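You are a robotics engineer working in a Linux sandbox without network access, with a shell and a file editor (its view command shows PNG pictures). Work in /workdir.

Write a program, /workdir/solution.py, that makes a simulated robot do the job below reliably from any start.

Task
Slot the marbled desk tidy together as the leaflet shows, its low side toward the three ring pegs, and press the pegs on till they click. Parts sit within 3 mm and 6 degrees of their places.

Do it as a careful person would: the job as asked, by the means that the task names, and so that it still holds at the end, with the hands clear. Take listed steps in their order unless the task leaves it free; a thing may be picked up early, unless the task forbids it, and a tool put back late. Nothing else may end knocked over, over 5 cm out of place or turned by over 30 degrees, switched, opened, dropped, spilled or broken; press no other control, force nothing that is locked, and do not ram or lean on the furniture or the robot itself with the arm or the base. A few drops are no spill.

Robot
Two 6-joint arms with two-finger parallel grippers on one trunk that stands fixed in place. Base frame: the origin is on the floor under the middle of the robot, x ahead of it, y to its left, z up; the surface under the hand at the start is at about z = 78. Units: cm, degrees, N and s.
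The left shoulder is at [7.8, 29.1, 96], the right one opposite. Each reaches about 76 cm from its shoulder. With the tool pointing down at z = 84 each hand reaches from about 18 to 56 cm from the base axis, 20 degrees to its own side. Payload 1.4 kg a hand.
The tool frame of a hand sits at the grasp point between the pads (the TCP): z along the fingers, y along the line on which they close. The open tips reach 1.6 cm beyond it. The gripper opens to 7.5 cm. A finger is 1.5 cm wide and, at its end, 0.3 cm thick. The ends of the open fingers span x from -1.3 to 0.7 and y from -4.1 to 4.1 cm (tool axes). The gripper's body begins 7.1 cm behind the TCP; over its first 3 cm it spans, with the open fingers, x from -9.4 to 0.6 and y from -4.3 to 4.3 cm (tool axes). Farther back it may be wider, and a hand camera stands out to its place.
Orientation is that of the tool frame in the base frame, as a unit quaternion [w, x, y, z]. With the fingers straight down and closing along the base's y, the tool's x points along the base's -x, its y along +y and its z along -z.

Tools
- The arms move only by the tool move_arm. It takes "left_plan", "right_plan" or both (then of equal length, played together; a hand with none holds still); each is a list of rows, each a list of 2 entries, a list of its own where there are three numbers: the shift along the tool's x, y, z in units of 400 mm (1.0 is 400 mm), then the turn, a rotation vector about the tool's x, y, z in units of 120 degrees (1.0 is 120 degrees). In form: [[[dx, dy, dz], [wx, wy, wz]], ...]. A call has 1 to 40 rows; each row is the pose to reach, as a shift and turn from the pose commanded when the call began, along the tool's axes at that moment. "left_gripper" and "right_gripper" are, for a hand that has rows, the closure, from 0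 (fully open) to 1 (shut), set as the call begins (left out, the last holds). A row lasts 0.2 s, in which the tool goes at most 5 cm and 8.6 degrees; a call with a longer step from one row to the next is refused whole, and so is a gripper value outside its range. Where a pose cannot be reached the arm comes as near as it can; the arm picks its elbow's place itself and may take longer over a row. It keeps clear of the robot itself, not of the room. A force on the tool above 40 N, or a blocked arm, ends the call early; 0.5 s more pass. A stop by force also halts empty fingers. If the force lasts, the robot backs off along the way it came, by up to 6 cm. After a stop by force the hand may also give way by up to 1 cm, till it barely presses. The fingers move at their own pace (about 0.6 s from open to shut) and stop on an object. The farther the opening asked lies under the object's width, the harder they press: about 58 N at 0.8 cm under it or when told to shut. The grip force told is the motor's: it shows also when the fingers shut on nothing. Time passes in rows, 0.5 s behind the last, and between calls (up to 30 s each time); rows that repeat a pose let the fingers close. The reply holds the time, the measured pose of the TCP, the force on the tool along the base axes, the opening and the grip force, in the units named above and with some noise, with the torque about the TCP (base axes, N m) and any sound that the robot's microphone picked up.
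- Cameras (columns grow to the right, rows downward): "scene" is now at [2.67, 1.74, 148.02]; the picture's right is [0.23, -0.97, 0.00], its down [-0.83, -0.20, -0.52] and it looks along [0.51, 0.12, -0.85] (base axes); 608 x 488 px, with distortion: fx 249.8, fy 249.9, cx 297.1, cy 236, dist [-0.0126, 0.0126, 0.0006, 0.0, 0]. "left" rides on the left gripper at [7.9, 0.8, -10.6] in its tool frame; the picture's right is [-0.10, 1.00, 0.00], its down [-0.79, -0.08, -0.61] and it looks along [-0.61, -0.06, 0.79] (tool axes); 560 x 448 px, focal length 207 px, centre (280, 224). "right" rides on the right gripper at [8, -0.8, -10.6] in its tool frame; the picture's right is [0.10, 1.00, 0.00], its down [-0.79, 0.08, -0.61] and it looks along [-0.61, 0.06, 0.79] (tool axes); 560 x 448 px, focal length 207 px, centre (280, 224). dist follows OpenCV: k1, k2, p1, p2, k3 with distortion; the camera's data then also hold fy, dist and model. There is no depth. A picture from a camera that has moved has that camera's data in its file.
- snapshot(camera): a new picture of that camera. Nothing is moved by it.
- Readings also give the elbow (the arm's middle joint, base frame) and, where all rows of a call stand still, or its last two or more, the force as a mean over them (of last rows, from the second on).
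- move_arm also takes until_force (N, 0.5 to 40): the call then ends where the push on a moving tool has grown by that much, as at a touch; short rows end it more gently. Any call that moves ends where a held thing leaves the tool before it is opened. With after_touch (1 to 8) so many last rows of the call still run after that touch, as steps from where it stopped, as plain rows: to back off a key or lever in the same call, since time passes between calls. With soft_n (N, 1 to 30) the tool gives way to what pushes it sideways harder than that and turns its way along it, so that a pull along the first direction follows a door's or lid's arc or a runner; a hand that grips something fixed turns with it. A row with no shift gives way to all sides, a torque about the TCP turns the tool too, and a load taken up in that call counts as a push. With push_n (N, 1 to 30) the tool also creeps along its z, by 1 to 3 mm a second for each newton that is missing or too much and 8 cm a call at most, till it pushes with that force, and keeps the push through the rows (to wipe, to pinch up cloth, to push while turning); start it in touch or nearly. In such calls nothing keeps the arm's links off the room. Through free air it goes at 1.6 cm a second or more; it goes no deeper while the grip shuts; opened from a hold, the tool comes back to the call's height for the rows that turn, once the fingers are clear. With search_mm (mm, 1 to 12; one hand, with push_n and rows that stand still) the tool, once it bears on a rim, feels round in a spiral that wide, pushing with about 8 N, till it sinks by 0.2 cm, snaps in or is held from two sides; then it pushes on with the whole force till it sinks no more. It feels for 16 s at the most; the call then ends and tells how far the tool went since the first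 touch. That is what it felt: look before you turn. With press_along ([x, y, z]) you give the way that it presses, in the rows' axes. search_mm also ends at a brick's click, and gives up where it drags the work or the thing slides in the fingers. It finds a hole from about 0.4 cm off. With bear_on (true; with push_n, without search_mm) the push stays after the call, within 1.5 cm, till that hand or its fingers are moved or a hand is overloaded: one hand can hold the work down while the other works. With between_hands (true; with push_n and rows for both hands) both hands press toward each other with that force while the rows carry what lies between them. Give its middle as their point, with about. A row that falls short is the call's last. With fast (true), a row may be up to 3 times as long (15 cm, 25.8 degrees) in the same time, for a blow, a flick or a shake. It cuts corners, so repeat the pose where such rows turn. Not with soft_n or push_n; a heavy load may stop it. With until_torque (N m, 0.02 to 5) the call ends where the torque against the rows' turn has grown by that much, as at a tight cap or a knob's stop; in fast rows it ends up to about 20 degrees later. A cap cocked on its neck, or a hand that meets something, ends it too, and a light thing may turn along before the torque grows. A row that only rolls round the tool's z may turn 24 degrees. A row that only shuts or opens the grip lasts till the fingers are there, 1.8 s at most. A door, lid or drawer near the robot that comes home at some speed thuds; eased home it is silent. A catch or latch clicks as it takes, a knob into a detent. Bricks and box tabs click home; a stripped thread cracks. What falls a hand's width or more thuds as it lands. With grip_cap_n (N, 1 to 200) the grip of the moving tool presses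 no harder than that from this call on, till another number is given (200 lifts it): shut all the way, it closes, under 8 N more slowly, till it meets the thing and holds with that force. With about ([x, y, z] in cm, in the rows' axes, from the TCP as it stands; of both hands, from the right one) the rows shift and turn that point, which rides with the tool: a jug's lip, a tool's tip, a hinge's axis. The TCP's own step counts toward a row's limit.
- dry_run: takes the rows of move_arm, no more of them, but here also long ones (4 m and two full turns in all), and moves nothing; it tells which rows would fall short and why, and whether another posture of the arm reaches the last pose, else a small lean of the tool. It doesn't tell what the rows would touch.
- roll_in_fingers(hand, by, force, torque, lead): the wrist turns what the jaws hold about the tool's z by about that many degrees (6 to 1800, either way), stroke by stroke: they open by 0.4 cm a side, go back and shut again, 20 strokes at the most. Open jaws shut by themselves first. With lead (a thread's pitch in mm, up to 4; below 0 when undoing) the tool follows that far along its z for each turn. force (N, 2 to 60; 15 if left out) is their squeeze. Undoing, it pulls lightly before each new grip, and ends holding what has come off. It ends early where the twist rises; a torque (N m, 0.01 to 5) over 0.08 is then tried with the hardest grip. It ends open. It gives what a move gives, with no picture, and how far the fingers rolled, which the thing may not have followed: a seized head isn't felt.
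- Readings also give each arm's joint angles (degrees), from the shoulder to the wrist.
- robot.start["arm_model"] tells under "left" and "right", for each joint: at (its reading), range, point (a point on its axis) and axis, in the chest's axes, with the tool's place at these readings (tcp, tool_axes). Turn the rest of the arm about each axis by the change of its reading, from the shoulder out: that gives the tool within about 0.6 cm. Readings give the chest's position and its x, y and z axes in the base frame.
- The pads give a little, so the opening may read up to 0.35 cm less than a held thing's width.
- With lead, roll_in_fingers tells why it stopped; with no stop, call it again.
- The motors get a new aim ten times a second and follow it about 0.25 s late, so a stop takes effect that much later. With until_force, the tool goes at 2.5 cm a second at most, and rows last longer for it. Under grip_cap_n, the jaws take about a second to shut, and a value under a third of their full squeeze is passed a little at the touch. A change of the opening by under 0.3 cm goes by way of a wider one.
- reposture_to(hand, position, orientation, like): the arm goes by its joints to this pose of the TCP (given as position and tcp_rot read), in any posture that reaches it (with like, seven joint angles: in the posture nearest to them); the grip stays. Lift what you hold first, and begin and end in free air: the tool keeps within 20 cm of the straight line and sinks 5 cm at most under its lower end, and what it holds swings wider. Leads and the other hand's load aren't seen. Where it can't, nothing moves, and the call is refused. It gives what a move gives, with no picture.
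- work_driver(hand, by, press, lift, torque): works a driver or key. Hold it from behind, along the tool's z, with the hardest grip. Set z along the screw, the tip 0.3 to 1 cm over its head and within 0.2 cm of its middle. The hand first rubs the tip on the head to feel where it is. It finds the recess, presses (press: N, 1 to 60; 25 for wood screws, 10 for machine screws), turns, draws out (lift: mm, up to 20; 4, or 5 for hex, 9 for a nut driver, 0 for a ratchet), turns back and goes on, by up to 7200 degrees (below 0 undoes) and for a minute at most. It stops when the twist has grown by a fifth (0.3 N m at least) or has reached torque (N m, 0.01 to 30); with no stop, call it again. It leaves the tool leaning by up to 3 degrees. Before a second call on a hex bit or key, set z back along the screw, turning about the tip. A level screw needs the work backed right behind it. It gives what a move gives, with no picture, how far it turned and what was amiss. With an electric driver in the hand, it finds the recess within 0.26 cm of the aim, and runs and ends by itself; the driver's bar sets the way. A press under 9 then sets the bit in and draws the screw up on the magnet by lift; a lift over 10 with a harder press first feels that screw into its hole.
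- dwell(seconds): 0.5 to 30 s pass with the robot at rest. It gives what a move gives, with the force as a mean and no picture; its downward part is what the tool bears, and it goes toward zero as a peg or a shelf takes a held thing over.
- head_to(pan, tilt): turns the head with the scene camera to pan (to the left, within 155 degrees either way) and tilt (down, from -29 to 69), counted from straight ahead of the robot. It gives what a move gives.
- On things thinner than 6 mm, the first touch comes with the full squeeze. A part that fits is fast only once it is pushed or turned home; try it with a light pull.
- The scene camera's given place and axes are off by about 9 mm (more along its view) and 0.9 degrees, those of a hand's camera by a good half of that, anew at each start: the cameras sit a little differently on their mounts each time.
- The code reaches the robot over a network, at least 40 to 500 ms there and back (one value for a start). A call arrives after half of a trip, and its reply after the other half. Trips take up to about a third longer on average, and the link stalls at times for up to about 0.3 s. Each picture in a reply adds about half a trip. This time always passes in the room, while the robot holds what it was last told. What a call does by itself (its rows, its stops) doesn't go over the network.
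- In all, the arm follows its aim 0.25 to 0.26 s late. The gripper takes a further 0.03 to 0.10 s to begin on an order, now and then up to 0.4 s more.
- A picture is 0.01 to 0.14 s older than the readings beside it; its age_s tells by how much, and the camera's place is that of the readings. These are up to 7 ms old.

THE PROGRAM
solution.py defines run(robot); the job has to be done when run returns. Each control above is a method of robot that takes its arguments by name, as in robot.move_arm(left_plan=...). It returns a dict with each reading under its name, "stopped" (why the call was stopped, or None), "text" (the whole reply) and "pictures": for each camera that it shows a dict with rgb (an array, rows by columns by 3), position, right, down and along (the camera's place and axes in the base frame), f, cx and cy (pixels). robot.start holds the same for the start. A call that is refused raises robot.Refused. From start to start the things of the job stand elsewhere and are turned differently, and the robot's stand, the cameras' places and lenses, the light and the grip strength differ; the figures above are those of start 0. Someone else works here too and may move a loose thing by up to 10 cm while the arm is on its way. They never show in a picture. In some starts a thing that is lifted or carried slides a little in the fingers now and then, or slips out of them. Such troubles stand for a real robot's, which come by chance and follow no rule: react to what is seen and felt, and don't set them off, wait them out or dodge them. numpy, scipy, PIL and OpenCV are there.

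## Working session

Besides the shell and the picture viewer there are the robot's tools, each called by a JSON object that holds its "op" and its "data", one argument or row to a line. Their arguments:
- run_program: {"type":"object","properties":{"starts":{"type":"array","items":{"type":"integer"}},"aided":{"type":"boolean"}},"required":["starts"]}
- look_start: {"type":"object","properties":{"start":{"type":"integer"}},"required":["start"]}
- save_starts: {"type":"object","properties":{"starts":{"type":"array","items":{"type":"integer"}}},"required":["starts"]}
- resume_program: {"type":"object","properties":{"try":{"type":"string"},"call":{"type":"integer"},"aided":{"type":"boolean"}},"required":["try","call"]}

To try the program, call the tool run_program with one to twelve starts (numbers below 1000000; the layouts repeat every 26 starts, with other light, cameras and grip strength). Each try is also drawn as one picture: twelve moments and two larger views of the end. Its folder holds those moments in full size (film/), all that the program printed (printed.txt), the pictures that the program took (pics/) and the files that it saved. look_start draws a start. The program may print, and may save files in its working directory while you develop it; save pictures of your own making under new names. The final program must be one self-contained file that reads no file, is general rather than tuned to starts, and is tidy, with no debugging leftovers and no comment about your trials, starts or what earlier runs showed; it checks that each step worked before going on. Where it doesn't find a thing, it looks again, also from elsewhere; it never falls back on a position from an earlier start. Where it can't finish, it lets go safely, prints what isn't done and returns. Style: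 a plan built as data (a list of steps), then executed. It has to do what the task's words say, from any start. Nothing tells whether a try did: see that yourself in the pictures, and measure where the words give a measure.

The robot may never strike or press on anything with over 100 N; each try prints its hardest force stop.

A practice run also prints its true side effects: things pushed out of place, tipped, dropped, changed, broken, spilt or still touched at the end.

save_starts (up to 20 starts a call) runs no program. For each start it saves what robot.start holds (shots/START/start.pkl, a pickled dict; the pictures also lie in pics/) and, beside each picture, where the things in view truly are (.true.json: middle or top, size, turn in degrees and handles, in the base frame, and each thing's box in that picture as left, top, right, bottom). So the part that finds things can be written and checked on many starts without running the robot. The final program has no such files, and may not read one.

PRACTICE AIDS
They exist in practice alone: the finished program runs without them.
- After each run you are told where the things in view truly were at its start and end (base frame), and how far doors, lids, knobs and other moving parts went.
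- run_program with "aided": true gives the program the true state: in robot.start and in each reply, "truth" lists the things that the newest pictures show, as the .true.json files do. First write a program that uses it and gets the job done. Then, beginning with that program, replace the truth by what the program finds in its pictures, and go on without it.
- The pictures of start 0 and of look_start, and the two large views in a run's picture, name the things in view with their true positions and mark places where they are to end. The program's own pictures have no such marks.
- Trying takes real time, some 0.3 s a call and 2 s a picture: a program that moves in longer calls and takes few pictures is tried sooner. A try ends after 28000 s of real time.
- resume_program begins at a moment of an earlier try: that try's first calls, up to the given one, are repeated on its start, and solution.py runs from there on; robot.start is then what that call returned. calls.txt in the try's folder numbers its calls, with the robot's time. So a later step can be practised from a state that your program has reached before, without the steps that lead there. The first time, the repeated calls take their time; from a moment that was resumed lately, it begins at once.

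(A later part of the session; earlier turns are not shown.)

```bash
cd /workdir && cat dev/p1_*.py dev/p2_*.py
```

```text
"""Builds the marbled desk tidy: three long panels, four cross panels, three ring pegs.

The arms' readings are several degrees off, so every part is measured in the pictures of the
hand cameras, by fitting a model of its edges, and the hands are steered by what is measured.
Lengths are in cm, angles in degrees, and poses are 4 x 4 matrices.
"""
from itertools import chain

import cv2
import numpy as np
from scipy.spatial.transform import Rotation

# ---------------------------------------------------------------- poses

RAD = np.pi / 180


def turn(vector):
    return cv2.Rodrigues(np.asarray(vector, float) * RAD)[0]


def turn_of(matrix):
    return Rotation.from_matrix(matrix[:3, :3]).as_rotvec(degrees=True)


def pose(position=(0, 0, 0), rotation=None):
    out = np.eye(4)
    out[:3, 3] = position
    if rotation is not None:
        out[:3, :3] = rotation
    return out


def shift(x=0.0, y=0.0, z=0.0):
    return pose((x, y, z))


def spin(x=0.0, y=0.0, z=0.0):
    return pose(rotation=turn((x, y, z)))


def step(six):
    return pose(six[:3], turn(six[3:]))


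def six_of(frame):
    return np.r_[frame[:3, 3], turn_of(frame)]


def inv(frame):
    return pose(-frame[:3, :3].T @ frame[:3, 3], frame[:3, :3].T)


def apply(frame, points):
    return np.asarray(points, float) @ frame[:3, :3].T + frame[:3, 3]


def flat(x, y, z, yaw):
    return pose((x, y, z), turn((0, 0, yaw)))


def yaw_of(frame):
    return np.arctan2(frame[1, 0], frame[0, 0]) / RAD


def wrap(angle):
    return (angle + 180) % 360 - 180


def unit(vectors):
    return vectors / np.maximum(np.linalg.norm(vectors, axis=-1, keepdims=True), 1e-9)


def cross_matrix(v):
    return np.array([[0, -v[2], v[1]], [v[2], 0, -v[0]], [-v[1], v[0], 0]])


def adjoint(frame):
    """Carries a small step (shift, turn) given in this frame's axes into its parent's."""
    out = np.zeros((6, 6))
    out[:3, :3] = out[3:, 3:] = frame[:3, :3]
    out[:3, 3:] = cross_matrix(frame[:3, 3]) @ frame[:3, :3] * RAD
    return out


def spread(*sigmas):
    return np.diag(np.square(np.array(sigmas, float)))


def grid(*axes):
    return np.stack(np.meshgrid(*axes, indexing="ij"), -1).reshape(-1, len(axes))


def span(limit, pitch):
    count = int(round(limit / pitch))
    return np.arange(-count, count + 1) * pitch


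def steps(sixes):
    out = np.tile(np.eye(4), (len(sixes), 1, 1))
    out[:, :3, 3] = sixes[:, :3]
    out[:, :3, :3] = Rotation.from_rotvec(sixes[:, 3:], degrees=True).as_matrix()
    return out


# ---------------------------------------------------------------- the kit

THICK = 0.5                                   # of every panel
SLOT = 0.61                                   # width of slots and grooves
CHAMFER = 0.2
LONG_HALF, CROSS_HALF = 8.0, 5.4
LONG_SLOTS = (-6.6, -2.2, 2.2, 6.6)
LONG_SLOT_FLOOR, CROSS_SLOT_DEPTH = 3.1, 2.45
CROSS_SLOTS = (-4.2, 0.0, 4.2)
HEIGHT = {"blue": 8.7, "yellow": 7.2, "pink": 5.7, "teal": 6.5}     # at the panel's middle
CROSS_SLOPE = 1.5 / 4.2
BASE_HALF, BASE_HEIGHT = (9.0, 8.0), 1.5      # the base's frame lies on its top face
GROOVE_Y = {"blue": 5.4, "yellow": 1.2, "pink": -3.0}
GROOVE_HALF, GROOVE_DEPTH = 8.04, 0.6
STUD_X, STUD_Y, STUD_RADIUS, STUD_HEIGHT = (-4.4, 0.0, 4.4), -6.2, 0.3, 0.55
PEG_RADIUS, PEG_HEIGHT = 0.9, 2.2
BOARD_HALF, BOARD_HEIGHT = (9.5, 18.5), 0.9   # the rack's frame lies on its board
RACK_Y = tuple(15.8 - 4.4 * i for i in range(7))
RAIL_HALF, RAIL_HEIGHT, RAIL_GAP, RAIL_THICK = 4.0, 2.0, 0.7, 0.8


class Shape:
    """Edges to look for, and convex blocks that hide what lies behind them.

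    An edge is (start, end, normal of one face, normal of the other, colour). With two equal
    normals it is a marking on a face, and they point away from the named colour.
    """

    def __init__(self, edges=(), blocks=(), rounds=()):
        self.edges, self.blocks, self.rounds = list(edges), list(blocks), list(rounds)

    def __add__(self, other):
        return Shape(self.edges + other.edges, self.blocks + other.blocks, self.rounds + other.rounds)


def block(x, y, z, slope=0.0):
    """Six half-spaces (n, d), n . p <= d; the top may rise along x."""
    return np.array([[-1, 0, 0, -x[0]], [1, 0, 0, x[1]], [0, -1, 0, -y[0]], [0, 1, 0, y[1]],
                     [0, 0, -1, -z[0]], [-slope, 0, 1, z[1]]], float)


def prism_edges(outline, y, colour):
    """The edges of an anticlockwise outline in x and z that is drawn out between two y."""
    points = np.array([(x, 0, z) for x, z in outline], float)
    along = unit(np.roll(points, -1, 0) - points)
    normals = np.c_[along[:, 2], np.zeros(len(points)), -along[:, 0]]
    edges = []
    for i, point in enumerate(points):
        following = points[(i + 1) % len(points)]
        for level, face in zip(y, (-1, 1)):
            edges.append((point + (0, level, 0), following + (0, level, 0), normals[i], (0, face, 0), colour))
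        if np.cross(along[i - 1], along[i])[1] < 0:
            edges.append((point + (0, y[0], 0), point + (0, y[1], 0), normals[i - 1], normals[i], colour))
    return edges


def box(x, y, z, colour=None):
    outline = [(x[0], z[0]), (x[1], z[0]), (x[1], z[1]), (x[0], z[1])]
    return Shape(prism_edges(outline, y, colour) if colour else [], [block(x, y, z)])


def slot_outline(x, mouth, floor):
    """One slot, passed from -x to +x if it opens downward, else from +x to -x."""
    way = np.sign(floor - mouth)
    half = [(SLOT / 2 + CHAMFER, mouth), (SLOT / 2, mouth + way * CHAMFER), (SLOT / 2, floor)]
    return [(x - way * dx, z) for dx, z in half] + [(x + way * dx, z) for dx, z in half[::-1]]


def teeth(half, slots):
    ends = [-half] + [x + side * SLOT / 2 for x in slots for side in (-1, 1)] + [half]
    return list(zip(ends[::2], ends[1::2]))


def panel_shape(colour):
    """A panel's frame lies in the middle of its lower edge; a cross panel is high at +x."""
    y, top = (-THICK / 2, THICK / 2), HEIGHT[colour]
    if colour == "teal":
        half = CROSS_HALF
        outline = [(-half, 0)] + [p for x in CROSS_SLOTS for p in slot_outline(x, 0, CROSS_SLOT_DEPTH)]
        outline += [(half, 0), (half, top + half * CROSS_SLOPE), (-half, top - half * CROSS_SLOPE)]
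        blocks = [block((-half, half), y, (CROSS_SLOT_DEPTH, top), CROSS_SLOPE)]
        blocks += [block(x, y, (0, CROSS_SLOT_DEPTH)) for x in teeth(half, CROSS_SLOTS)]
    else:
        half = LONG_HALF
        outline = [(-half, 0), (half, 0), (half, top)]
        outline += [p for x in LONG_SLOTS[::-1] for p in slot_outline(x, top, LONG_SLOT_FLOOR)] + [(-half, top)]
        blocks = [block((-half, half), y, (0, LONG_SLOT_FLOOR))]
        blocks += [block(x, y, (LONG_SLOT_FLOOR, top)) for x in teeth(half, LONG_SLOTS)]
    return Shape(prism_edges(outline, y, colour), blocks)


def held_shape(colour):
    """A panel as the hand that holds it sees it: nearly edge on, so that the creases across its rim count."""
    shape = panel_shape(colour)
    lengthwise = [edge for edge in shape.edges if edge[0][1] == edge[1][1]]
    across = [(start + (0, 0.07, 0), end - (0, 0.07, 0), one, other, "crease")
              for start, end, one, other, _ in shape.edges if start[1] != end[1]]
    return Shape(lengthwise + across, shape.blocks)


def marking(x, y, colour, inside):
    """A rectangle on the plane z = 0 with the colour inside it or outside it."""
    corners = np.array([(x[0], y[0], 0), (x[1], y[0], 0), (x[1], y[1], 0), (x[0], y[1], 0)], float)
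    outward = np.array([(0, -1, 0), (1, 0, 0), (0, 1, 0), (-1, 0, 0)], float) * (1 if inside else -1)
    return Shape([(corners[i], corners[(i + 1) % 4], outward[i], outward[i], colour) for i in range(4)])


def base_shape(free_grooves, free_studs):
    x, y = (-BASE_HALF[0], BASE_HALF[0]), (-BASE_HALF[1], BASE_HALF[1])
    shape = marking(x, y, "rim", True) + box(x, y, (-BASE_HEIGHT, -0.05))
    for colour in free_grooves:
        middle = GROOVE_Y[colour]
        shape += marking((-GROOVE_HALF, GROOVE_HALF), (middle - SLOT / 2, middle + SLOT / 2), "white", False)
    for stud in free_studs:
        shape += Shape(rounds=[((stud, STUD_Y, 0), ((STUD_RADIUS, 0), (STUD_RADIUS, STUD_HEIGHT - 0.2)), "brass")])
    return shape


def rack_shape():
    x, y = (-BOARD_HALF[0], BOARD_HALF[0]), (-BOARD_HALF[1], BOARD_HALF[1])
    shape = box(x, y, (-BOARD_HEIGHT, 0), "wood")
    for middle in RACK_Y:
        for near in (middle + RAIL_GAP / 2, middle - RAIL_GAP / 2 - RAIL_THICK):
            shape += box((-RAIL_HALF, RAIL_HALF), (near, near + RAIL_THICK), (0, RAIL_HEIGHT))
    return shape


def peg_shape(colour):
    """A peg's frame lies in the middle of its foot."""
    profile = ((PEG_RADIUS, 0), (PEG_RADIUS, PEG_HEIGHT - 0.25), (PEG_RADIUS - 0.25, PEG_HEIGHT))
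    inner = PEG_RADIUS * 0.7
    return Shape(blocks=[block((-inner, inner), (-inner, inner), (0, PEG_HEIGHT - 0.2))],
                 rounds=[((0, 0, 0), profile, colour)])


# A finger in the tool's axes, y counted outward from its pad: its outer front edge and the pad's rear edge.
FINGER_FRONT = np.array([(0.75, 0.18, 1.07), (0.75, 0.40, -0.13), (0.75, 0.58, -1.23),
                         (0.75, 1.06, -2.43), (0.75, 1.66, -3.83), (0.75, 2.24, -5.23)])
FINGER_REAR = np.array([(-1.30, 0, 0.77), (-2.19, 0, -0.43), (-3.13, 0, -1.93), (-3.98, 0, -3.23)])
FINGER_END = np.array([(0.4, 0, 1.57), (-0.4, 0, 1.57)])
FINGER_ROOT = np.array([(0.75, 2.6, -6.2), (0.75, 2.6, -7.1), (-5.0, 0, -7.1)])
TIP = 1.6


def finger(points, opening, side):
    return (points + (0, opening / 2, 0)) * (1, side, 1)


def fingers_shape(opening):
    edges = []
    for side in (-1, 1):
        for line, normal in ((FINGER_FRONT, (0, side, 0)), (FINGER_REAR, (0, -side, 0)), (FINGER_END, (0, -side, 1))):
            points = finger(line, opening, side)
            edges += [(a, b, normal, normal, "dark") for a, b in zip(points, points[1:])]
    return Shape(edges)


def gripper_shape(opening):
    """What a gripper and its wrist hide from another camera."""
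    wide = opening / 2
    return (box((-2.2, 0.9), (-wide - 0.7, wide + 0.7), (-1, TIP + 0.1)) + box((-5, 0.9), (-wide - 2.3, wide + 2.3), (-7, -1))
            + box((-9.5, 2), (-5, 5), (-26, -7)) + box((2, 10.5), (-3, 3), (-14, -8.5)))


def filled(corners, pitch):
    """Points all over a four-cornered face."""
    a, b, c, d = np.array(corners, float)
    counts = [int(max(np.linalg.norm(p - q), np.linalg.norm(r - s)) / pitch) + 2 for p, q, r, s in ((a, b, d, c), (a, d, b, c))]
    u, v = grid(*(np.linspace(0, 1, count) for count in counts)).T[..., None]
    return (a * (1 - u) + b * u) * (1 - v) + (d * (1 - u) + c * u) * v


# A finger's cross-sections: z, x of its rear and front edge, and its thickness.
FINGER_CUTS = ((1.57, -0.4, 0.4, 0.2), (1.0, -1.15, 0.75, 0.3), (-0.3, -2.1, 0.75, 0.45), (-1.3, -2.8, 0.75, 0.6),
               (-3.3, -4.0, 0.75, 1.45), (-7.1, -5.0, 0.75, 2.6))
FINGER_POINTS = np.vstack([filled([(r, t * out, z), (f, t * out, z), (g, u * out, w), (s, u * out, w)], 0.4 - z / 8)
                           for (z, r, f, t), (w, s, g, u) in zip(FINGER_CUTS, FINGER_CUTS[1:]) for out in (0, 1)])
BODY_POINTS = np.vstack([filled([(x, -wide, z), (x, wide, z), (u, wide, w), (u, -wide, w)], 1.0) for x, z, u, w, wide in (
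    (-9.6, -6.9, 0.8, -6.9, 4.6), (-9.6, -6.9, -9.6, -12, 4.6), (0.8, -8.5, 6.2, -11.6, 1.5),
    (6.2, -11.6, 9.8, -9.1, 3.0), (9.8, -9.1, 11.3, -11.1, 3.0))])


def hand_points(opening):
    return np.vstack([finger(FINGER_POINTS, opening, -1), finger(FINGER_POINTS, opening, 1), BODY_POINTS])
```

```bash
cd /workdir && cat dev/p3_*.py dev/p4_*.py
```

```text
# ---------------------------------------------------------------- fitting shapes to pictures

# Colour: hue, its tolerance, and the least saturation, after white balance.
COLOURS = {"teal": (172, 30, 0.30), "blue": (225, 18, 0.30), "pink": (332, 22, 0.25),
           "yellow": (57, 13, 0.32), "wood": (37, 14, 0.25), "orange": (20, 11, 0.55),
           "purple": (264, 20, 0.35), "brass": (44, 18, 0.35)}
KINDS = list(COLOURS) + ["white", "rim", "dark", "crease"]


class Picture:
    def __init__(self, data):
        self.f = np.array([data["f"], data.get("fy", data["f"])], float)
        self.centre = np.array([data["cx"], data["cy"]], float) - 0.5
        self.dist = np.asarray(data.get("dist", np.zeros(5)), float)
        u, _, v = np.linalg.svd(np.array([data["right"], data["down"], data["along"]], float).T)
        self.camera = pose(data["position"], u @ v)
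        rgb = np.asarray(data["rgb"], np.float32)
        few = rgb[::4, ::4].reshape(-1, 3)
        high, low = few.max(1), few.min(1)
        grey = few[(low > 0.65 * high) & (high > np.percentile(high, 50)) & (high < 250)]
        white = np.median(grey / grey.mean(1, keepdims=True), 0) if len(grey) > 100 else np.ones(3)
        self.rgb = (rgb / white).astype(np.float32)
        self.hsv = cv2.cvtColor(cv2.GaussianBlur(self.rgb, (0, 0), 0.7) / 255, cv2.COLOR_RGB2HSV)
        self.free = np.ones(rgb.shape[:2], np.uint8)      # where the gripper hides nothing
        self.maps = {}

    def project(self, points):
        """Pixels of points that are given in the camera's axes."""
        xy = points[..., :2] / np.maximum(points[..., 2:], 0.5)
        if self.dist.any():
            k1, k2, p1, p2, k3 = self.dist
            xy = np.clip(xy, -2, 2)
            x, y = xy[..., 0], xy[..., 1]
            r2 = x * x + y * y
            radial = 1 + r2 * (k1 + r2 * (k2 + r2 * k3))
            xy = np.stack([x * radial + 2 * p1 * x * y + p2 * (r2 + 2 * x * x),
                           y * radial + p1 * (r2 + 2 * y * y) + 2 * p2 * x * y], -1)
        return xy * self.f + self.centre

    def rays(self, pixels):
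        matrix = np.array([[self.f[0], 0, self.centre[0]], [0, self.f[1], self.centre[1]], [0, 0, 1]])
        xy = cv2.undistortPoints(np.asarray(pixels, float).reshape(-1, 1, 2), matrix, self.dist)[:, 0]
        return np.c_[xy, np.ones(len(xy))] @ self.camera[:3, :3].T

    def on_level(self, pixels, z):
        rays, eye = self.rays(pixels), self.camera[:3, 3]
        return eye + rays * (z - eye[2]) / np.minimum(rays[:, 2:], -1e-3)

    def shows(self, pixels, margin=3):
        size = np.array(self.free.shape[::-1])
        inside = ((pixels >= margin) & (pixels <= size - 1 - margin)).all(-1)
        index = np.clip(np.rint(pixels), 0, size - 1).astype(int)
        return inside & (self.free[index[..., 1], index[..., 0]] > 0)

    def likeness(self, kind):
        """How much each pixel looks like that colour, from 0 to 1; for white, its lightness."""
        if kind not in self.maps:
            hue, saturation, value = cv2.split(self.hsv)
            if kind in COLOURS:
                middle, tolerance, least = COLOURS[kind]
                like = np.clip(2.5 - 2 * np.abs(wrap(hue - middle)) / tolerance, 0, 1)
                like *= np.clip((saturation - least) / 0.15 + 0.7, 0, 1) * np.clip(value / 0.06 - 0.7, 0, 1)
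            elif kind == "crease":
                level = np.log(cv2.GaussianBlur(self.rgb.mean(2), (0, 0), 0.7) + 25)
                like = np.clip(np.abs(cv2.Sobel(level, cv2.CV_32F, 0, 1)) * 3, 0, 1)
            elif kind == "dark":
                like = -2.0 * np.log(np.clip(self.rgb.max(2), 60, 160))
            else:
                like = np.log(self.rgb.min(2) + 12) * (1.5 if kind == "white" else 6.0)
            self.maps[kind] = like.astype(np.float32)
        return self.maps[kind]


def read_at(image, pixels):
    xy = pixels.astype(np.float32)
    return cv2.remap(image, xy[..., 0], xy[..., 1], cv2.INTER_LINEAR, borderMode=cv2.BORDER_REPLICATE)


def round_edges(foot, profile, colour, eye):
    """The outline of a turned body, as seen from the eye, in short edges."""
    angles = np.arange(24) * 15 * RAD
    ring = np.c_[np.cos(angles), np.sin(angles), np.zeros(24)]
    points = np.vstack([ring * radius + (0, 0, z) for radius, z in profile]) + foot
    ahead = unit(points.mean(0) - eye)
    side = unit(np.cross(ahead, (0.3, 0.5, 0.1)))
    seen = (points - eye) @ np.array([side, np.cross(ahead, side)]).T / ((points - eye) @ ahead)[:, None]
    hull = points[cv2.convexHull((seen * 1000).astype(np.float32), returnPoints=False).ravel()]
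    edges = []
    for start, end in zip(hull, np.roll(hull, -1, 0)):
        outward = unit(np.cross(end - start, start - eye))
        outward *= np.sign(outward @ (start - points.mean(0)))
        edges.append((start, end, outward, outward, colour))
    return edges


def hidden(points, eye, parts):
    """Which of the points lie behind a block of the parts, each a (shape, pose)."""
    out = np.zeros(len(points), bool)
    for shape, frame in parts:
        if shape.blocks:
            planes, back = np.array(shape.blocks), inv(frame)
            start = apply(back, points)
            rate = np.einsum("bpk,nk->nbp", planes[..., :3], apply(back, eye) - start)
            room = planes[..., 3] - np.einsum("bpk,nk->nbp", planes[..., :3], start)
            when = room / np.where(np.abs(rate) < 1e-9, 1e-9, rate)
            enter = np.where(rate < -1e-9, when, 0).max(2).clip(0)
            leave = np.where(rate >= -1e-9, when, 1).min(2).clip(None, 1)
            out |= (enter < leave).any(1)
    return out


class Outline:
    """Points on the visible outline of a body (a list of parts) with that pose in the camera."""

    def __init__(self, picture, body, frame, others=(), spacing=4.0, clip=True):
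        eye = inv(frame)[:3, 3]
        rows = []
        for number, (shape, place) in enumerate(body):
            local_eye = apply(inv(place), eye)
            edges = shape.edges + [e for r in shape.rounds for e in round_edges(*r, local_eye)]
            if not edges:
                continue
            start, end, one, other = (np.array([e[i] for e in edges], float) for i in range(4))
            view = local_eye - start
            kinds = np.array([KINDS.index(e[4]) for e in edges])
            facing = (one * view).sum(1) > 0, (other * view).sum(1) > 0
            keep = (facing[0] != facing[1]) | (one == other).all(1) | (facing[0] & (kinds == KINDS.index("crease")))
            ends = apply(frame @ place, np.array([start, end]))
            length = np.linalg.norm(np.diff(picture.project(ends), axis=0)[0], axis=1)
            count = np.where(keep & (length > 1.5), np.clip(np.rint(length / spacing), 1, 70), 0).astype(int)
            count[kinds == KINDS.index("crease")] *= 2
            which = np.repeat(np.arange(len(edges)), count)
            part = (np.arange(len(which)) - np.repeat(np.cumsum(count) - count, count) + 0.5) / count[which]
            rotation = place[:3, :3].T
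            rows.append(np.c_[apply(place, start[which] + part[:, None] * (end - start)[which]),
                              unit(end - start)[which] @ rotation, unit(one + other)[which] @ rotation,
                              kinds[which],
                              np.full(len(which), number), count[which]])
        rows = np.vstack(rows) if rows else np.zeros((0, 12))
        seen = apply(frame, rows[:, :3])
        keep = seen[:, 2] > 2
        if clip:
            keep &= picture.shows(picture.project(seen))
        rows = rows[keep]
        across = unit(np.cross(rows[:, 3:6], rows[:, :3] - eye))
        across *= np.sign((across * rows[:, 6:9]).sum(1, keepdims=True))
        keep = ~hidden(rows[:, :3] + 0.04 * np.where(rows[:, 9:10] == KINDS.index("crease"), rows[:, 6:9], across), eye, body)
        for side in (-0.15, 0.15):
            beside = apply(frame, rows[:, :3] + side * across)
            keep &= ~hidden(beside - 0.45 * unit(beside), np.zeros(3), others)
        rows = rows[keep]
        self.points, self.along, self.across = rows[:, :3], rows[:, 3:6], across[keep]
        self.kind, self.part = rows[:, 9].astype(int), rows[:, 10].astype(int)
        self.weight = np.minimum(1, 12 / rows[:, 11]) ** 0.5      # a long edge shares its errors

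    def in_picture(self, picture, frame):
        """Pixels, outward normals, and how the former move along the latter with a step of the body."""
        seen = apply(frame, self.points)
        pixels = picture.project(seen)
        tangent = unit(picture.project(seen + 0.01 * self.along @ frame[:3, :3].T) - pixels)
        normal = tangent[:, ::-1] * (1, -1)
        outward = picture.project(seen + 0.01 * self.across @ frame[:3, :3].T) - pixels
        normal *= np.where((normal * outward).sum(1, keepdims=True) < 0, -1, 1)
        gain = normal * picture.f / seen[:, 2:]
        gain = np.c_[gain, -(gain * seen[:, :2]).sum(1) / seen[:, 2]] @ frame[:3, :3]
        return pixels, normal, np.c_[gain, np.cross(self.points, gain) * RAD]


def edge_profiles(picture, outline, pixels, normal, reach):
    """Offsets along each normal, and how much the picture looks like that edge at each of them."""
    offsets = np.arange(-reach - 2, reach + 2.01, 0.5)
    line = pixels[:, None] + offsets[:, None] * normal[:, None]
    tangent = (normal[:, ::-1] * (1, -1))[:, None]
    colour = sum(read_at(picture.rgb, line + t * tangent) for t in (-1, 0, 1)) / 3
    change = colour[:, 5:-3] - colour[:, 3:-5]
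    slope = np.sqrt((change ** 2).mean(2))
    level = colour[:, 4:-4].mean(2) + 25
    agree = np.zeros_like(slope)
    for kind in np.unique(outline.kind):
        rows = outline.kind == kind
        like = read_at(picture.likeness(KINDS[kind]), line[rows])
        agree[rows] = 1 if KINDS[kind] == "crease" else np.clip(like[:, :-8] - like[:, 8:], 0, 1)
        if KINDS[kind] in ("white", "rim"):
            slope[rows] = np.maximum(-change[rows].mean(2), 0)
    strength = slope / (slope + 0.04 * level) * (0.12 + 0.88 * agree) * picture.shows(line[:, 4:-4], 1)
    return offsets[4:-4], slope, strength


def edge_offsets(offsets, slope, strength, expected, sigma):
    """The likeliest edge near the expected offset, to a fraction of a pixel, and its strength."""
    peak = (slope[:, 1:-1] >= slope[:, :-2]) & (slope[:, 1:-1] > slope[:, 2:])
    near = np.exp(-0.5 * ((offsets[1:-1] - expected[:, None]) / sigma) ** 2)
    best = (strength[:, 1:-1] * peak * near).argmax(1) + 1
    rows = np.arange(len(best))
    before, at, after = (slope[rows, best + i] for i in (-1, 0, 1))
    fraction = np.clip((before - after) / np.minimum(before - 2 * at + after, -1e-6) / 2, -0.5, 0.5)
    return offsets[best] + 0.5 * fraction, strength[rows, best] * peak[rows, best - 1]


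class Fit:
    """A body's pose in the camera, the information on it, and the share of the outline that was seen."""

    def __init__(self, frame, information, outline, hits):
        self.frame, self.information, self.outline, self.hits = frame, information, outline, hits
        self.count = int(hits.sum())
        self.share = self.count / max(len(hits), 1)

    def share_of(self, *parts):
        rows = np.isin(self.outline.part, parts)
        return (self.hits[rows].mean() if rows.any() else 0.0), int(rows.sum())


EDGE_NOISE = 0.7      # pixels


def fit(picture, body, guess, covariance, others=(), reaches=(6, 3, 2), start=None):
    """Moves the body's pose in the camera from the guess till its outline lies on the picture's edges."""
    frame = guess if start is None else start
    prior = np.linalg.inv(covariance)
    for reach in reaches:
        outline = Outline(picture, body, frame, others)
        if len(outline.points) < 6:
            return Fit(frame, np.zeros((6, 6)), outline, np.zeros(len(outline.points), bool))
        pixels, normal, gain = outline.in_picture(picture, frame)
        profiles = edge_profiles(picture, outline, pixels, normal, reach)
        moved, pull = np.zeros(6), prior @ six_of(inv(frame) @ guess)
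        for sigma in np.geomspace(reach * 0.7, max(0.6, reach * 0.25), 5):
            found, strength = edge_offsets(*profiles, gain @ moved, sigma)
            for _ in range(2):
                weight = strength * outline.weight / (1 + ((found - gain @ moved) / sigma) ** 2) ** 2
                weight /= EDGE_NOISE ** 2
                information = gain.T @ (weight[:, None] * gain)
                moved = np.linalg.solve(information + prior, gain.T @ (weight * found) + pull)
        frame = frame @ step(moved)
    return Fit(frame, information, outline, (np.abs(found - gain @ moved) < 0.9) & (strength > 0.25))


def match(picture, outline, frames, blur):
    """How well the outline agrees with the colours of the picture, for each pose in the camera."""
    total, count = np.zeros(len(frames)), np.zeros(len(frames))
    for kind in np.unique(outline.kind):
        rows = outline.kind == kind
        like = cv2.GaussianBlur(picture.likeness(KINDS[kind]), (0, 0), blur)
        crease = KINDS[kind] == "crease"
        gap = (0 if crease else 0.3) * outline.across[rows]
        points = np.vstack([outline.points[rows] - gap, outline.points[rows] + gap]).astype(np.float32)
        for at in range(0, len(frames), 2000):
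            some = frames[at:at + 2000].astype(np.float32)
            pixels = picture.project((some[:, :3, :3] @ points.T + some[:, :3, 3:]).transpose(0, 2, 1))
            inside, outside = np.split(read_at(like, pixels), 2, 1)
            shown = np.logical_and(*np.split(picture.shows(pixels), 2, 1))
            limit = 0.4 if KINDS[kind] == "rim" else 1.0
            total[at:at + 2000] += ((2 * inside if crease else np.clip(inside - outside, -limit, limit)) * shown).sum(1)
            count[at:at + 2000] += shown.sum(1)
    return total / np.maximum(count, 0.6 * len(outline.points) + 1)


def hide_gripper(picture, mount, opening):
    """Marks the pixels that the hand's own fingers and body cover."""
    seen = inv(mount)
    outlines = [np.array([(0.75, -5.6, -6.3), (0.75, 5.6, -6.3), (3, 7, -12), (3, -7, -12)])]
    for side in (-1, 1):
        rim = np.vstack([FINGER_END[:1], FINGER_FRONT, FINGER_ROOT, FINGER_REAR[::-1], FINGER_END[1:]])
        pad = np.vstack([rim[-6:], (0.75, 0, TIP), (0.75, 0, -7.1)])
        front = np.vstack([rim[1:9], (0.75, 0, -7.1), (0.75, 0, TIP)])
        outlines += [finger(points, opening, side) for points in (rim, pad, front)]
    covered = np.zeros_like(picture.free)
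    for points in outlines:
        cv2.fillPoly(covered, [np.rint(picture.project(apply(seen, points))).astype(np.int32)], 1)
    lowest = int(picture.project(apply(seen, [(0.75, 0, -6.3)]))[0, 1])
    covered[lowest:, 130:430] = 1
    picture.free = 1 - cv2.dilate(covered, np.ones((5, 5), np.uint8))


def best_few(scores, sixes, count, apart):
    """The best candidates that differ by more than apart in some respect."""
    chosen, scores = [], scores.copy()
    while len(chosen) < count and scores.max() > -1:
        chosen.append(int(scores.argmax()))
        scores[(np.abs(sixes - sixes[chosen[-1]]) <= apart).all(1)] = -9
    return chosen


def calibrate_mount(picture, mount, opening):
    """The camera's pose in the tool, found from where it sees the fingers."""
    body, guess = [(fingers_shape(opening), np.eye(4))], inv(mount)
    sixes = grid(span(1.5, 0.3), span(1.5, 0.15), span(1.5, 0.15), [0], [0], [0])
    frames = guess @ steps(sixes)
    scores = match(picture, Outline(picture, body, guess), frames, 1.0)
    fits = [fit(picture, body, guess, spread(0.6, 0.6, 0.6, 0.4, 0.4, 0.4), reaches=(5, 3, 2), start=frames[i])
            for i in best_few(scores, sixes, 3, 0.35)]
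    return max(fits, key=lambda f: f.count)


def search(picture, body, guess, covariance, others=()):
    """Like fit, but first tries out all the poses that the covariance allows, a few pixels apart."""
    outline = Outline(picture, body, guess, others, spacing=10)
    starts = [guess]
    if len(outline.points) >= 10:
        root = np.linalg.cholesky(covariance)
        pixels = [picture.project(apply(guess @ step(0.01 * six), outline.points)).ravel() for six in (0 * root[0], *root.T)]
        _, sizes, ways = np.linalg.svd((np.array(pixels[1:]) - pixels[0]).T * 100, full_matrices=False)
        sizes /= np.sqrt(len(outline.points))
        pitch = 3.0
        while np.prod(1 + 2 * np.rint(2.6 * sizes / pitch)) > 40000:
            pitch *= 1.1
        shifts = grid(*(span(2.6 * size, pitch) for size in sizes))
        shifts = shifts[np.linalg.norm(shifts / sizes, axis=1) < 3.3]
        if len(shifts) > 1:
            frames = guess @ steps(shifts / sizes @ ways @ root.T)
            scores = match(picture, outline, frames, pitch / 2)
            starts = [frames[i] for i in best_few(scores, shifts, 3, 2.2 * pitch)]
    fits = [fit(picture, body, guess, covariance, others, (7, 4, 2.5, 2), start) for start in starts]
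    return max(fits, key=lambda f: f.count)


# ---------------------------------------------------------------- the arms

class Trouble(Exception):
    """A step did not go as planned."""


def hand(position, heading=0.0, tilt=0.0):
    """A tool pose: fingers down and closing across the heading, then tilted to point along it."""
    return pose(position, turn((0, 0, heading)) @ turn((0, -tilt, 0)) @ np.diag([-1.0, 1.0, -1.0]))


def straight(corners, pace):
    """Poses on straight lines from the first corner on, at most pace cm or three times as many degrees apart."""
    poses = []
    for start, end in zip(corners, corners[1:]):
        way = six_of(inv(start) @ end)
        count = int(np.ceil(max(np.linalg.norm(way[:3]) / pace, np.linalg.norm(way[3:]) / (3 * pace), 0.1)))
        poses += [start @ step(way * (i + 1) / count) for i in range(count)]
    return poses


# What makes a tool lie elsewhere than it is read, and how large each part may be.
JOINT_ZERO, SAG, STAND, WRIST, LOCAL = slice(0, 6), slice(6, 9), slice(9, 15), slice(15, 21), slice(21, 27)
LOCAL_SIZES = np.array([0.12, 0.12, 0.12, 0.25, 0.25, 0.25])
ERROR_SIZES = np.r_[0.7, 0.7, 0.7, 3.5, 3.5, 3.5, [0.25] * 3, [1.2] * 3, [0.5] * 3, [0.2] * 3, [0.7] * 3, LOCAL_SIZES]
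STRAIGHTEST_ELBOW = 14.0
FULL_OPENING = 7.5


class Arm:
    """Moves one hand. Its poses are true ones: the readings, corrected by the estimated errors."""

    def __init__(self, robot, side, errors):
        self.robot, self.side, self.errors = robot, side, errors
        start, model = robot.start, robot.start["arm_model"][side]
        chest = pose(start["chest position"], np.array(start["chest axes"], float).T)
        self.used = np.linalg.norm(model["axis"], axis=1) > 0.5
        self.zero, self.limits = np.array(model["at"])[self.used], np.array(model["range"])[self.used]
        self.limits[2, 0] = STRAIGHTEST_ELBOW
        self.axes = unit(np.array(model["axis"])[self.used] @ chest[:3, :3].T)
        self.points = apply(chest, model["point"])[self.used]
        self.tool_at_zero = chest @ pose(model["tcp"], Rotation.from_matrix(np.array(model["tool_axes"]).T).as_matrix())
        self.heard = ""
        self.read(start)
        self.told_mount = inv(self.reading) @ Picture(start["pictures"][side]).camera
        self.mount, self.looked_from = self.told_mount, self.reading

    def read(self, reply):
        w, x, y, z = reply[self.side + "_tcp_rot"]
        self.joints = np.array(reply[self.side + "_joint angles"], float)[self.used]
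        self.take_reading(pose(reply[self.side + "_position"], Rotation.from_quat((x, y, z, w)).as_matrix()))
        self.force = np.array(reply[self.side + "_force"], float)
        self.opening, self.squeeze = reply[self.side + "_opening"], reply[self.side + "_finger_force"]

    def take_reading(self, reading):
        self.reading = reading
        self.joints = self.solve(reading, self.joints, self.as_read)[0]

    def as_read(self, joints):
        """The tool's pose by the robot's own model, and its steps (in its own axes) per degree of each joint."""
        frame, axes, points = np.eye(4), np.empty((6, 3)), np.empty((6, 3))
        for i, angle in enumerate(joints - self.zero):
            axes[i], points[i] = frame[:3, :3] @ self.axes[i], apply(frame, self.points[i])
            rotation = turn(self.axes[i] * angle)
            frame = frame @ pose(self.points[i] - rotation @ self.points[i], rotation)
        frame = frame @ self.tool_at_zero
        rates = np.c_[np.cross(axes, frame[:3, 3] - points) * RAD @ frame[:3, :3], axes @ frame[:3, :3]]
        return frame, rates.T, points

    def truly(self, joints):
        """The tool's true pose, its steps per degree of each joint, and per unit of each error."""
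        frame, rates, points = self.as_read(joints)
        masses = np.array([points[1:3].mean(0), points[2:4].mean(0), points[4], (points[5] + frame[:3, 3]) / 2])
        axis = frame[:3, :3] @ rates[3:, 1]
        loads = np.array([np.cross(masses[i:] - points[i + 1], (0, 0, -0.09)).sum(0) @ axis for i in range(3)])
        bent = joints + self.errors[JOINT_ZERO]
        bent[1:4] += self.errors[SAG] * loads
        frame, rates, _ = self.as_read(bent)
        foot = pose(self.points[0])
        stand = foot @ step(self.errors[STAND])
        frame = stand @ inv(foot) @ frame @ step(self.errors[WRIST] + self.errors[LOCAL])
        return frame, rates, np.hstack([rates, rates[:, 1:4] * loads, adjoint(inv(frame) @ stand), np.eye(6), np.eye(6)])

    @property
    def tool(self):
        return self.truly(self.joints)[0]

    def bearing(self, point):
        return np.arctan2(*(np.asarray(point)[:2] - self.points[0, :2])[::-1]) / RAD

    def solve(self, target, joints=None, model=None):
        """The joint angles for a pose, and by how many degrees they keep clear of their limits."""
        if joints is None:
            bearing = self.bearing(target[:3, 3])
            heading = np.arctan2(-target[0, 1], target[1, 1]) / RAD
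            joints = np.array([-bearing, 30, 90, 55, 90, wrap(heading - bearing)])
        for _ in range(20):
            frame, rates, _ = (model or self.truly)(joints)
            miss = six_of(inv(frame) @ target)
            if np.abs(miss).max() < 0.003:
                return joints, min((joints - self.limits[:, 0]).min(), (self.limits[:, 1] - joints).min())
            change = np.linalg.solve(rates.T @ rates + 1e-4 * np.eye(6), rates.T @ miss)
            joints = joints + change * min(1, 25 / np.abs(change).max())
        return joints, -99.0

    def room(self, *targets):
        """The least clearance from the joint limits at these poses, in degrees; below 0 if one is out of reach."""
        least = np.inf
        for target in targets:
            least = min(least, self.solve(target)[1])
            if least < 0:
                break
        return least

    def send(self, path, opening=None, **options):
        """Runs through a path of joint angles, a row for each."""
        readings = [self.as_read(joints)[0] for joints in path]
        if opening is not None:
            options[self.side + "_gripper"] = float(np.clip(1 - opening / FULL_OPENING, 0, 1))
        origin = self.reading
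        while readings:
            sixes = [six_of(inv(origin) @ reading) for reading in readings[:40]]
            count = next((i for i, six in enumerate(sixes) if np.linalg.norm(six[3:]) > 110), len(sixes))
            rows = [[(six[:3] / 40).tolist(), (six[3:] / 120).tolist()] for six in sixes[:count]]
            reply = self.robot.move_arm(**{self.side + "_plan": rows}, **options)
            self.read(reply)
            self.heard += str(reply.get("heard", ""))
            if reply["stopped"]:
                raise Trouble(f"the {self.side} arm was stopped ({reply['stopped']})")
            if "out of reach" in reply["text"]:
                raise Trouble(f"the {self.side} arm fell short")
            origin, readings = readings[count - 1], readings[count:]

    def trace(self, poses, **options):
        """Runs through the poses, a row for each."""
        path = [self.joints]
        for target in poses:
            joints, room = self.solve(target, path[-1])
            if room < -2:
                raise Trouble(f"the {self.side} arm cannot reach far enough")
            path.append(joints)
        self.send(path[1:], **options)

    def line(self, *targets, pace=2.0, **options):
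        self.trace(straight((self.tool, *targets), pace), **options)

    def swing(self, target, **options):
        """Goes to the pose by the joints, with a soft start and end."""
        joints, room = self.solve(target)
        if room < 0:
            raise Trouble(f"the {self.side} arm cannot reach far enough")
        rates = np.array([self.as_read(self.joints + part * (joints - self.joints))[1] @ (joints - self.joints)
                          for part in np.linspace(0, 1, 7)])
        count = max(np.linalg.norm(rates[:, :3], axis=1).max() / 2.6, np.linalg.norm(rates[:, 3:], axis=1).max() / 4.8)
        parts = (1 - np.cos(np.linspace(0, np.pi, int(count) + 3)[1:])) / 2
        self.send([self.joints + part * (joints - self.joints) for part in parts], **options)

    def settle(self, target, within=(0.1, 0.1, 0.1), tries=5):
        """Goes to the pose, and nudges the hand till it rests that near to it along the tool's axes."""
        for _ in range(tries):
            miss = six_of(inv(self.tool) @ target)
            if (np.abs(miss) < np.r_[within, 0.4, 0.4, 0.4]).all():
                break
            self.line(target, pace=1.0)

    def grip(self, opening, **options):
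        self.send([self.joints] * 2, opening, **options)
```

```bash
cd /workdir && cat dev/p5_*.py dev/p6_*.py
```

```text
# ---------------------------------------------------------------- where things are

TABLE = 78.0
PACKED = (("teal", 0), ("blue", 0), ("teal", 0), ("pink", 0), ("teal", 180), ("yellow", 0), ("teal", 0))
# How far off a thing's pose may be: three shifts and three turns, in its own axes.
SPOTTED = spread(3, 3, 0, 0, 0, 10)
GUESSED = spread(0.5, 0.5, 0.05, 0.2, 0.2, 3)
NUDGED = spread(0.25, 0.25, 0.02, 0.1, 0.1, 1.0)
SLOTTED = spread(0.1, 0.05, 0.03, 0.7, 0.2, 0.3)
FIT_FLOOR = spread(0.015, 0.015, 0.015, 0.04, 0.04, 0.04)


def own_axes(frame, doubt):
    about = adjoint(pose(rotation=frame[:3, :3].T))
    return about @ doubt @ about.T


class Thing:
    """Its place is counted from what it is on: a hand, another thing, or else the robot's base."""

    def __init__(self, name, shape, colour=None):
        self.name, self.shape, self.colour = name, shape, colour
        self.on = self.place = self.index = None

    @property
    def known(self):
        return self.place is not None and (not isinstance(self.on, Thing) or self.on.known)

    @property
    def frame(self):
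        if self.on is None:
            return self.place
        return (self.on.tool if isinstance(self.on, Arm) else self.on.frame) @ self.place


class World:
    """A Kalman filter over the errors of the arms and of the head's camera, and the places of the things."""

    def __init__(self, robot):
        self.robot = robot
        self.rack, self.base = Thing("rack", rack_shape()), Thing("base", base_shape(GROOVE_Y, STUD_X))
        self.panels = [Thing(colour + " panel", panel_shape(colour), colour) for colour, _ in PACKED]
        self.pegs = [Thing(colour + " peg", peg_shape(colour), colour) for colour in ("orange", "purple", "orange")]
        self.things = [self.rack, self.base] + self.panels + self.pegs
        sizes = np.r_[ERROR_SIZES, ERROR_SIZES, 0.8, 0.8, 1.2, 0.8, 0.8, 0.8]
        self.errors, count = np.zeros(len(sizes)), len(ERROR_SIZES)
        self.covariance = spread(*sizes, *np.zeros(6 * len(self.things)))
        self.index = {"left": np.arange(count), "right": count + np.arange(count), "scene": 2 * count + np.arange(6)}
        self.arms = {"left": Arm(robot, "left", self.errors[:count]),
                     "right": Arm(robot, "right", self.errors[count:2 * count])}
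        for number, thing in enumerate(self.things):
            thing.index = len(sizes) + 6 * number + np.arange(6)
        for panel, (_, yaw), y in zip(self.panels, PACKED, RACK_Y):
            self.put(panel, self.rack, flat(0, y, 0, yaw), SLOTTED)

    def parts_on(self, thing):
        return [part for part in self.things if part.on is thing]

    def body(self, thing):
        return [(thing.shape, np.eye(4))] + [(part.shape, part.place) for part in self.parts_on(thing)]

    def loosen(self, thing, by=NUDGED):
        self.covariance[np.ix_(thing.index, thing.index)] += by

    def put(self, thing, on, place, doubt):
        """Starts afresh with a thing."""
        thing.on, thing.place = on, place
        self.covariance[thing.index] = self.covariance[:, thing.index] = 0
        self.loosen(thing, doubt)

    def picture(self, camera, data=None):
        """Takes a picture. The part of an arm's error that follows no rule fades as the hand moves on."""
        picture = Picture(data or self.robot.snapshot(camera=camera)["pictures"][camera])
        picture.name, picture.told, arm = camera, picture.camera, self.arms.get(camera)
        if arm:
            arm.take_reading(picture.told @ inv(arm.told_mount))
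            hide_gripper(picture, arm.mount, arm.opening)
            moved, arm.looked_from = six_of(inv(arm.looked_from) @ arm.reading), arm.reading
            kept = 0.9 * np.exp(-np.linalg.norm(moved / (12, 12, 12, 30, 30, 30)))
            local = self.index[camera][LOCAL]
            self.errors[local] *= kept
            self.covariance[local] *= kept
            self.covariance[:, local] *= kept
            self.covariance[local, local] += (1 - kept ** 2) * LOCAL_SIZES ** 2
        self.camera(picture)
        return picture

    def rates(self, thing):
        """The steps of a thing or a tool, in its own axes, per unit of each part of the filter's state."""
        rates = np.zeros((6, len(self.covariance)))
        if isinstance(thing, Arm):
            rates[:, self.index[thing.side]] = thing.truly(thing.joints)[2]
        elif thing is not None:
            rates = adjoint(inv(thing.place)) @ self.rates(thing.on)
            rates[:, thing.index] = np.eye(6)
        return rates

    def camera(self, picture):
        """Brings the camera's pose in a fresh picture up to date, and returns its rates."""
        arm = self.arms.get(picture.name)
        if arm:
            picture.camera = arm.tool @ arm.mount
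            return adjoint(inv(arm.mount)) @ self.rates(arm)
        picture.camera = picture.told @ step(self.errors[self.index["scene"]])
        return np.eye(len(self.covariance))[self.index["scene"]]

    def expect(self, picture, thing):
        """A thing's pose in the camera, its rates and its covariance."""
        by_camera = self.camera(picture)
        frame = inv(picture.camera) @ thing.frame
        rates = self.rates(thing) - adjoint(inv(frame)) @ by_camera
        return frame, rates, rates @ self.covariance @ rates.T + FIT_FLOOR

    def others(self, picture, thing):
        """The parts that may hide the thing, with their poses in the camera."""
        seen = inv(picture.camera)
        return ([(other.shape, seen @ other.frame) for other in self.things if other.known and thing not in (other, other.on)]
                + [(gripper_shape(arm.opening), seen @ arm.tool) for arm in self.arms.values() if arm.side != picture.name])

    def measure(self, picture, thing):
        """Fits a thing near its expected place; changes nothing."""
        guess, _, doubt = self.expect(picture, thing)
        return search(picture, self.body(thing), guess, doubt, self.others(picture, thing))

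    def accept(self, picture, thing, found):
        done = np.zeros(len(self.covariance))
        for _ in range(3):
            guess, rates, doubt = self.expect(picture, thing)
            gain = self.covariance @ rates.T @ np.linalg.inv(doubt)
            change = gain @ (six_of(inv(guess) @ found.frame) + rates @ done) - done
            self.errors += change[:len(self.errors)]
            for each in self.things:
                if each.place is not None:
                    each.place = each.place @ step(change[each.index])
            done += change
        self.covariance -= gain @ (doubt - np.linalg.inv(found.information + np.linalg.inv(doubt))) @ gain.T
        self.covariance = (self.covariance + self.covariance.T) / 2
        self.camera(picture)

    def see(self, picture, thing, share=0.5, count=40):
        """Measures a thing; tells whether it was where it was expected."""
        found = self.measure(picture, thing)
        seen = found.share >= share and found.count >= count
        note("see", picture.name, thing.name, "%.2f" % found.share, found.count, six_of(inv(self.expect(picture, thing)[0]) @ found.frame))
        overlay(picture, found, thing.name)
        if seen:
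            self.accept(picture, thing, found)
        return seen

    def choose(self, picture, thing, places, doubt, share, count):
        """Tries a loose thing at these places, with a doubt in the base's axes; tells whether it is at one."""
        saved, tries = (thing.on, thing.place, self.covariance.copy()), []
        for place in places:
            self.put(thing, None, place, own_axes(place, doubt))
            tries.append((self.measure(picture, thing), place))
        found, place = max(tries, key=lambda t: t[0].count * t[0].share ** 2)
        note("choose", picture.name, thing.name, [("%.2f" % f.share, f.count) for f, w in tries], place[:3, 3], yaw_of(place))
        overlay(picture, found, thing.name)
        if found.share < share or found.count < count:
            thing.on, thing.place, self.covariance = saved
            return False
        self.put(thing, None, place, own_axes(place, doubt + SPOTTED))
        self.accept(picture, thing, found)
        return True

    def sweep(self, picture, thing, height, middle, reach, yaws, share):
        """Tries the rack or the base all over a piece of the table, at these yaws; tells whether it is there."""
        self.camera(picture)
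        seen, scores, sixes = inv(picture.camera), [], []
        pitch = 0.75
        blur = 1.2 if picture.name == "scene" else 2.0
        for some in np.array_split(yaws, max(1, len(yaws) // 6)):
            typical = seen @ flat(*middle, TABLE + height, np.mean(some))
            outline = Outline(picture, self.body(thing), typical, spacing=picture.f[0] * 2.5 / max(typical[2, 3], 15), clip=False)
            sixes.append(grid(middle[0] + span(reach[0], pitch), middle[1] + span(reach[1], pitch), [TABLE + height], [0], [0], some))
            scores.append(match(picture, outline, seen @ steps(sixes[-1]), blur))
        sixes = np.vstack(sixes)
        best = best_few(np.concatenate(scores), sixes, 6, (2, 2, 1, 1, 1, 12))
        return self.choose(picture, thing, steps(sixes[best]), GUESSED, share, 60)

    def clearance(self, tool, opening, *spared):
        """How far a hand with that pose keeps from the table and from all known things but the spared ones."""
        points = apply(tool, hand_points(opening))
        least = points[:, 2].min() - TABLE
        for thing in self.things:
            if thing.known and thing not in spared and not isinstance(thing.on, Arm):
                planes = np.array(thing.shape.blocks)
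                outside = apply(inv(thing.frame), points) @ planes[..., :3].reshape(-1, 3).T - planes[..., 3].ravel()
                least = min(least, outside.reshape(len(points), -1, 6).max(2).min() - 0.3 * (thing in self.pegs))
        return least


# ---------------------------------------------------------------- looking and getting about

TRAVEL = 92.0                                 # an empty hand passes over all panels at this height
ROOM = 6.0                                    # degrees that a planned pose keeps from the joints' limits


def lifted(frame, by):
    return shift(z=by) @ frame


def first(options, trouble):
    """The first of the options; it is a trouble if there is none."""
    for option in options:
        return option
    raise Trouble(trouble)


class Bench:
    """What all steps share: finding things, and moving the hands between them."""

    def __init__(self, robot):
        self.robot, self.world = robot, World(robot)
        self.left, self.right = self.world.arms["left"], self.world.arms["right"]
        self.rack, self.base = self.world.rack, self.world.base
        for arm in (self.left, self.right):
            arm.mount = inv(calibrate_mount(Picture(robot.start["pictures"][arm.side]), arm.mount, arm.opening).frame)

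    def home(self):
        """Where the base is worked on: left of the rack, clear of the leaflet."""
        middle = apply(self.rack.frame, (-1, 33.5, 0))
        return np.array([max(middle[0], 41.0), middle[1]])

    def held(self, arm):
        return next(iter(self.world.parts_on(arm)), None)

    def above(self, arm, tool, height=TRAVEL):
        """A pose of that height from which the arm can come straight to the given one, or None."""
        rise = max(0, height - tool[2, 3])
        back, inward = -tool[:3, 2] * (1, 1, 0) / -tool[2, 2], unit((arm.points[0] - tool[:3, 3]) * (1, 1, 0))
        shifts = [back * min(rise, 9)] + [inward * by for by in (0, 4, 8, 12, 16)]
        return next((high for by in shifts if arm.room(high := pose(by + (0, 0, rise)) @ tool) > ROOM), None)

    def rise(self, arm):
        if arm.tool[2, 3] < TRAVEL - 1:
            high = self.above(arm, arm.tool)
            arm.line(arm.tool @ shift(z=-6) if high is None else high)

    def travel(self, arm, target, **options):
        """Takes an empty hand up and over to above the pose."""
        high = self.above(arm, target)
        if high is None:
            raise Trouble(f"the {arm.side} arm cannot get above its work")
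        self.rise(arm)
        arm.swing(high, **options)

    def park(self, arm, aside=(0, 0)):
        x, y = (29, self.home()[1] - 3) if arm is self.left and self.rack.known else (30, 14 if arm is self.left else -38)
        target = hand((x + aside[0], y + aside[1], 99))
        if np.abs(six_of(inv(arm.tool) @ target)).max() > 4:
            self.travel(arm, target)

    def find_rack(self):
        world = self.world
        for aside in ((0, 0), (-6, 3), (-8, -6)):
            self.park(self.right, aside)
            if aside[0]:
                self.park(self.left, aside)
            picture = world.picture("scene")
            if world.sweep(picture, self.rack, BOARD_HEIGHT, (45, -8), (18, 28), span(20, 4), 0.45):
                return
        raise Trouble("the rack is not to be seen")

    def find_base(self):
        world = self.world
        for aside in (None, (0, 0), (-4, -12), (4, -6)):
            if aside:
                self.park(self.left, aside)
            picture = world.picture("left")
            world.see(picture, self.rack, 0.45)
            if world.sweep(picture, self.base, BASE_HEIGHT, self.home() + (3, 2), (17, 17), np.arange(0, 360, 5), 0.65):
                return
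        raise Trouble("the base is not to be seen")

    def survey(self):
        """Makes sure of where the rack and the base are."""
        for thing, find in ((self.rack, self.find_rack), (self.base, self.find_base)):
            if not thing.known:
                find()

    def look(self, arm, thing):
        """Measures the rack or the base, and what the hand holds, in a new picture."""
        picture = self.world.picture(arm.side)
        if not self.world.see(picture, thing, 0.45, 25):
            self.world.loosen(thing, GUESSED)
            if not self.world.see(picture, thing, 0.5, 25):
                thing.place = None
                raise Trouble(f"the {thing.name} is not where it was")
        self.check_hold(arm, picture)
        return picture

    def check_hold(self, arm, picture):
        """Measures how the part sits in the fingers."""
        part = self.held(arm)
        if part in self.world.pegs:
            self.world.loosen(part, spread(0.03, 0.01, 0.03, 0.1, 0.5, 0))
            self.world.see(picture, part, 0.4, 6)
        elif part:
            about = adjoint(inv(part.place))
            doubt = about @ spread(0.05, 0.05, 0.05, 0.4, 1.2, 0.4) @ about.T
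            found = search(picture, [(held_shape(part.colour), np.eye(4))], inv(arm.mount) @ part.place, doubt, self.world.others(picture, part))
            cr = found.outline.kind == KINDS.index("crease")  # debug
            note("held", part.name, "%.2f" % found.share, found.count, found.hits[cr].sum(), cr.sum(), six_of(inv(part.place) @ arm.mount @ found.frame))
            overlay(picture, found, "held")
            part.place = arm.mount @ found.frame

    def close(self, arm, width, asked=0.0):
        """Closes the fingers, and makes sure that they hold something of that width."""
        arm.grip(asked)
        if not width - 0.35 < arm.opening < width + 0.15:
            arm.grip(asked)
        note("gripped", arm.opening, arm.squeeze, arm.force)
        if not width - 0.35 < arm.opening < width + 0.15:
            raise Trouble(f"the {arm.side} hand closed to {arm.opening} cm, not on what it was meant to hold")

    def recover(self):
        """Brings the hands up, after a step has gone wrong; a hand keeps its part if it still has it."""
        for arm in (self.left, self.right):
            part = self.held(arm)
            if part:
                arm.grip(0)
                if arm.opening < (0.2 if part in self.world.panels else 1.3):
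                    note("LOST", part.name)
                    part.on = part.place = None
            elif arm.squeeze > 5:
                arm.grip(arm.opening + 0.6)
            if arm.tool[2, 3] < TRAVEL - 1:
                high = lifted(arm.tool, 3)
                arm.line(high if arm.room(high) > 0 else arm.tool @ shift(z=-3), pace=0.7)
                self.rise(arm)
```

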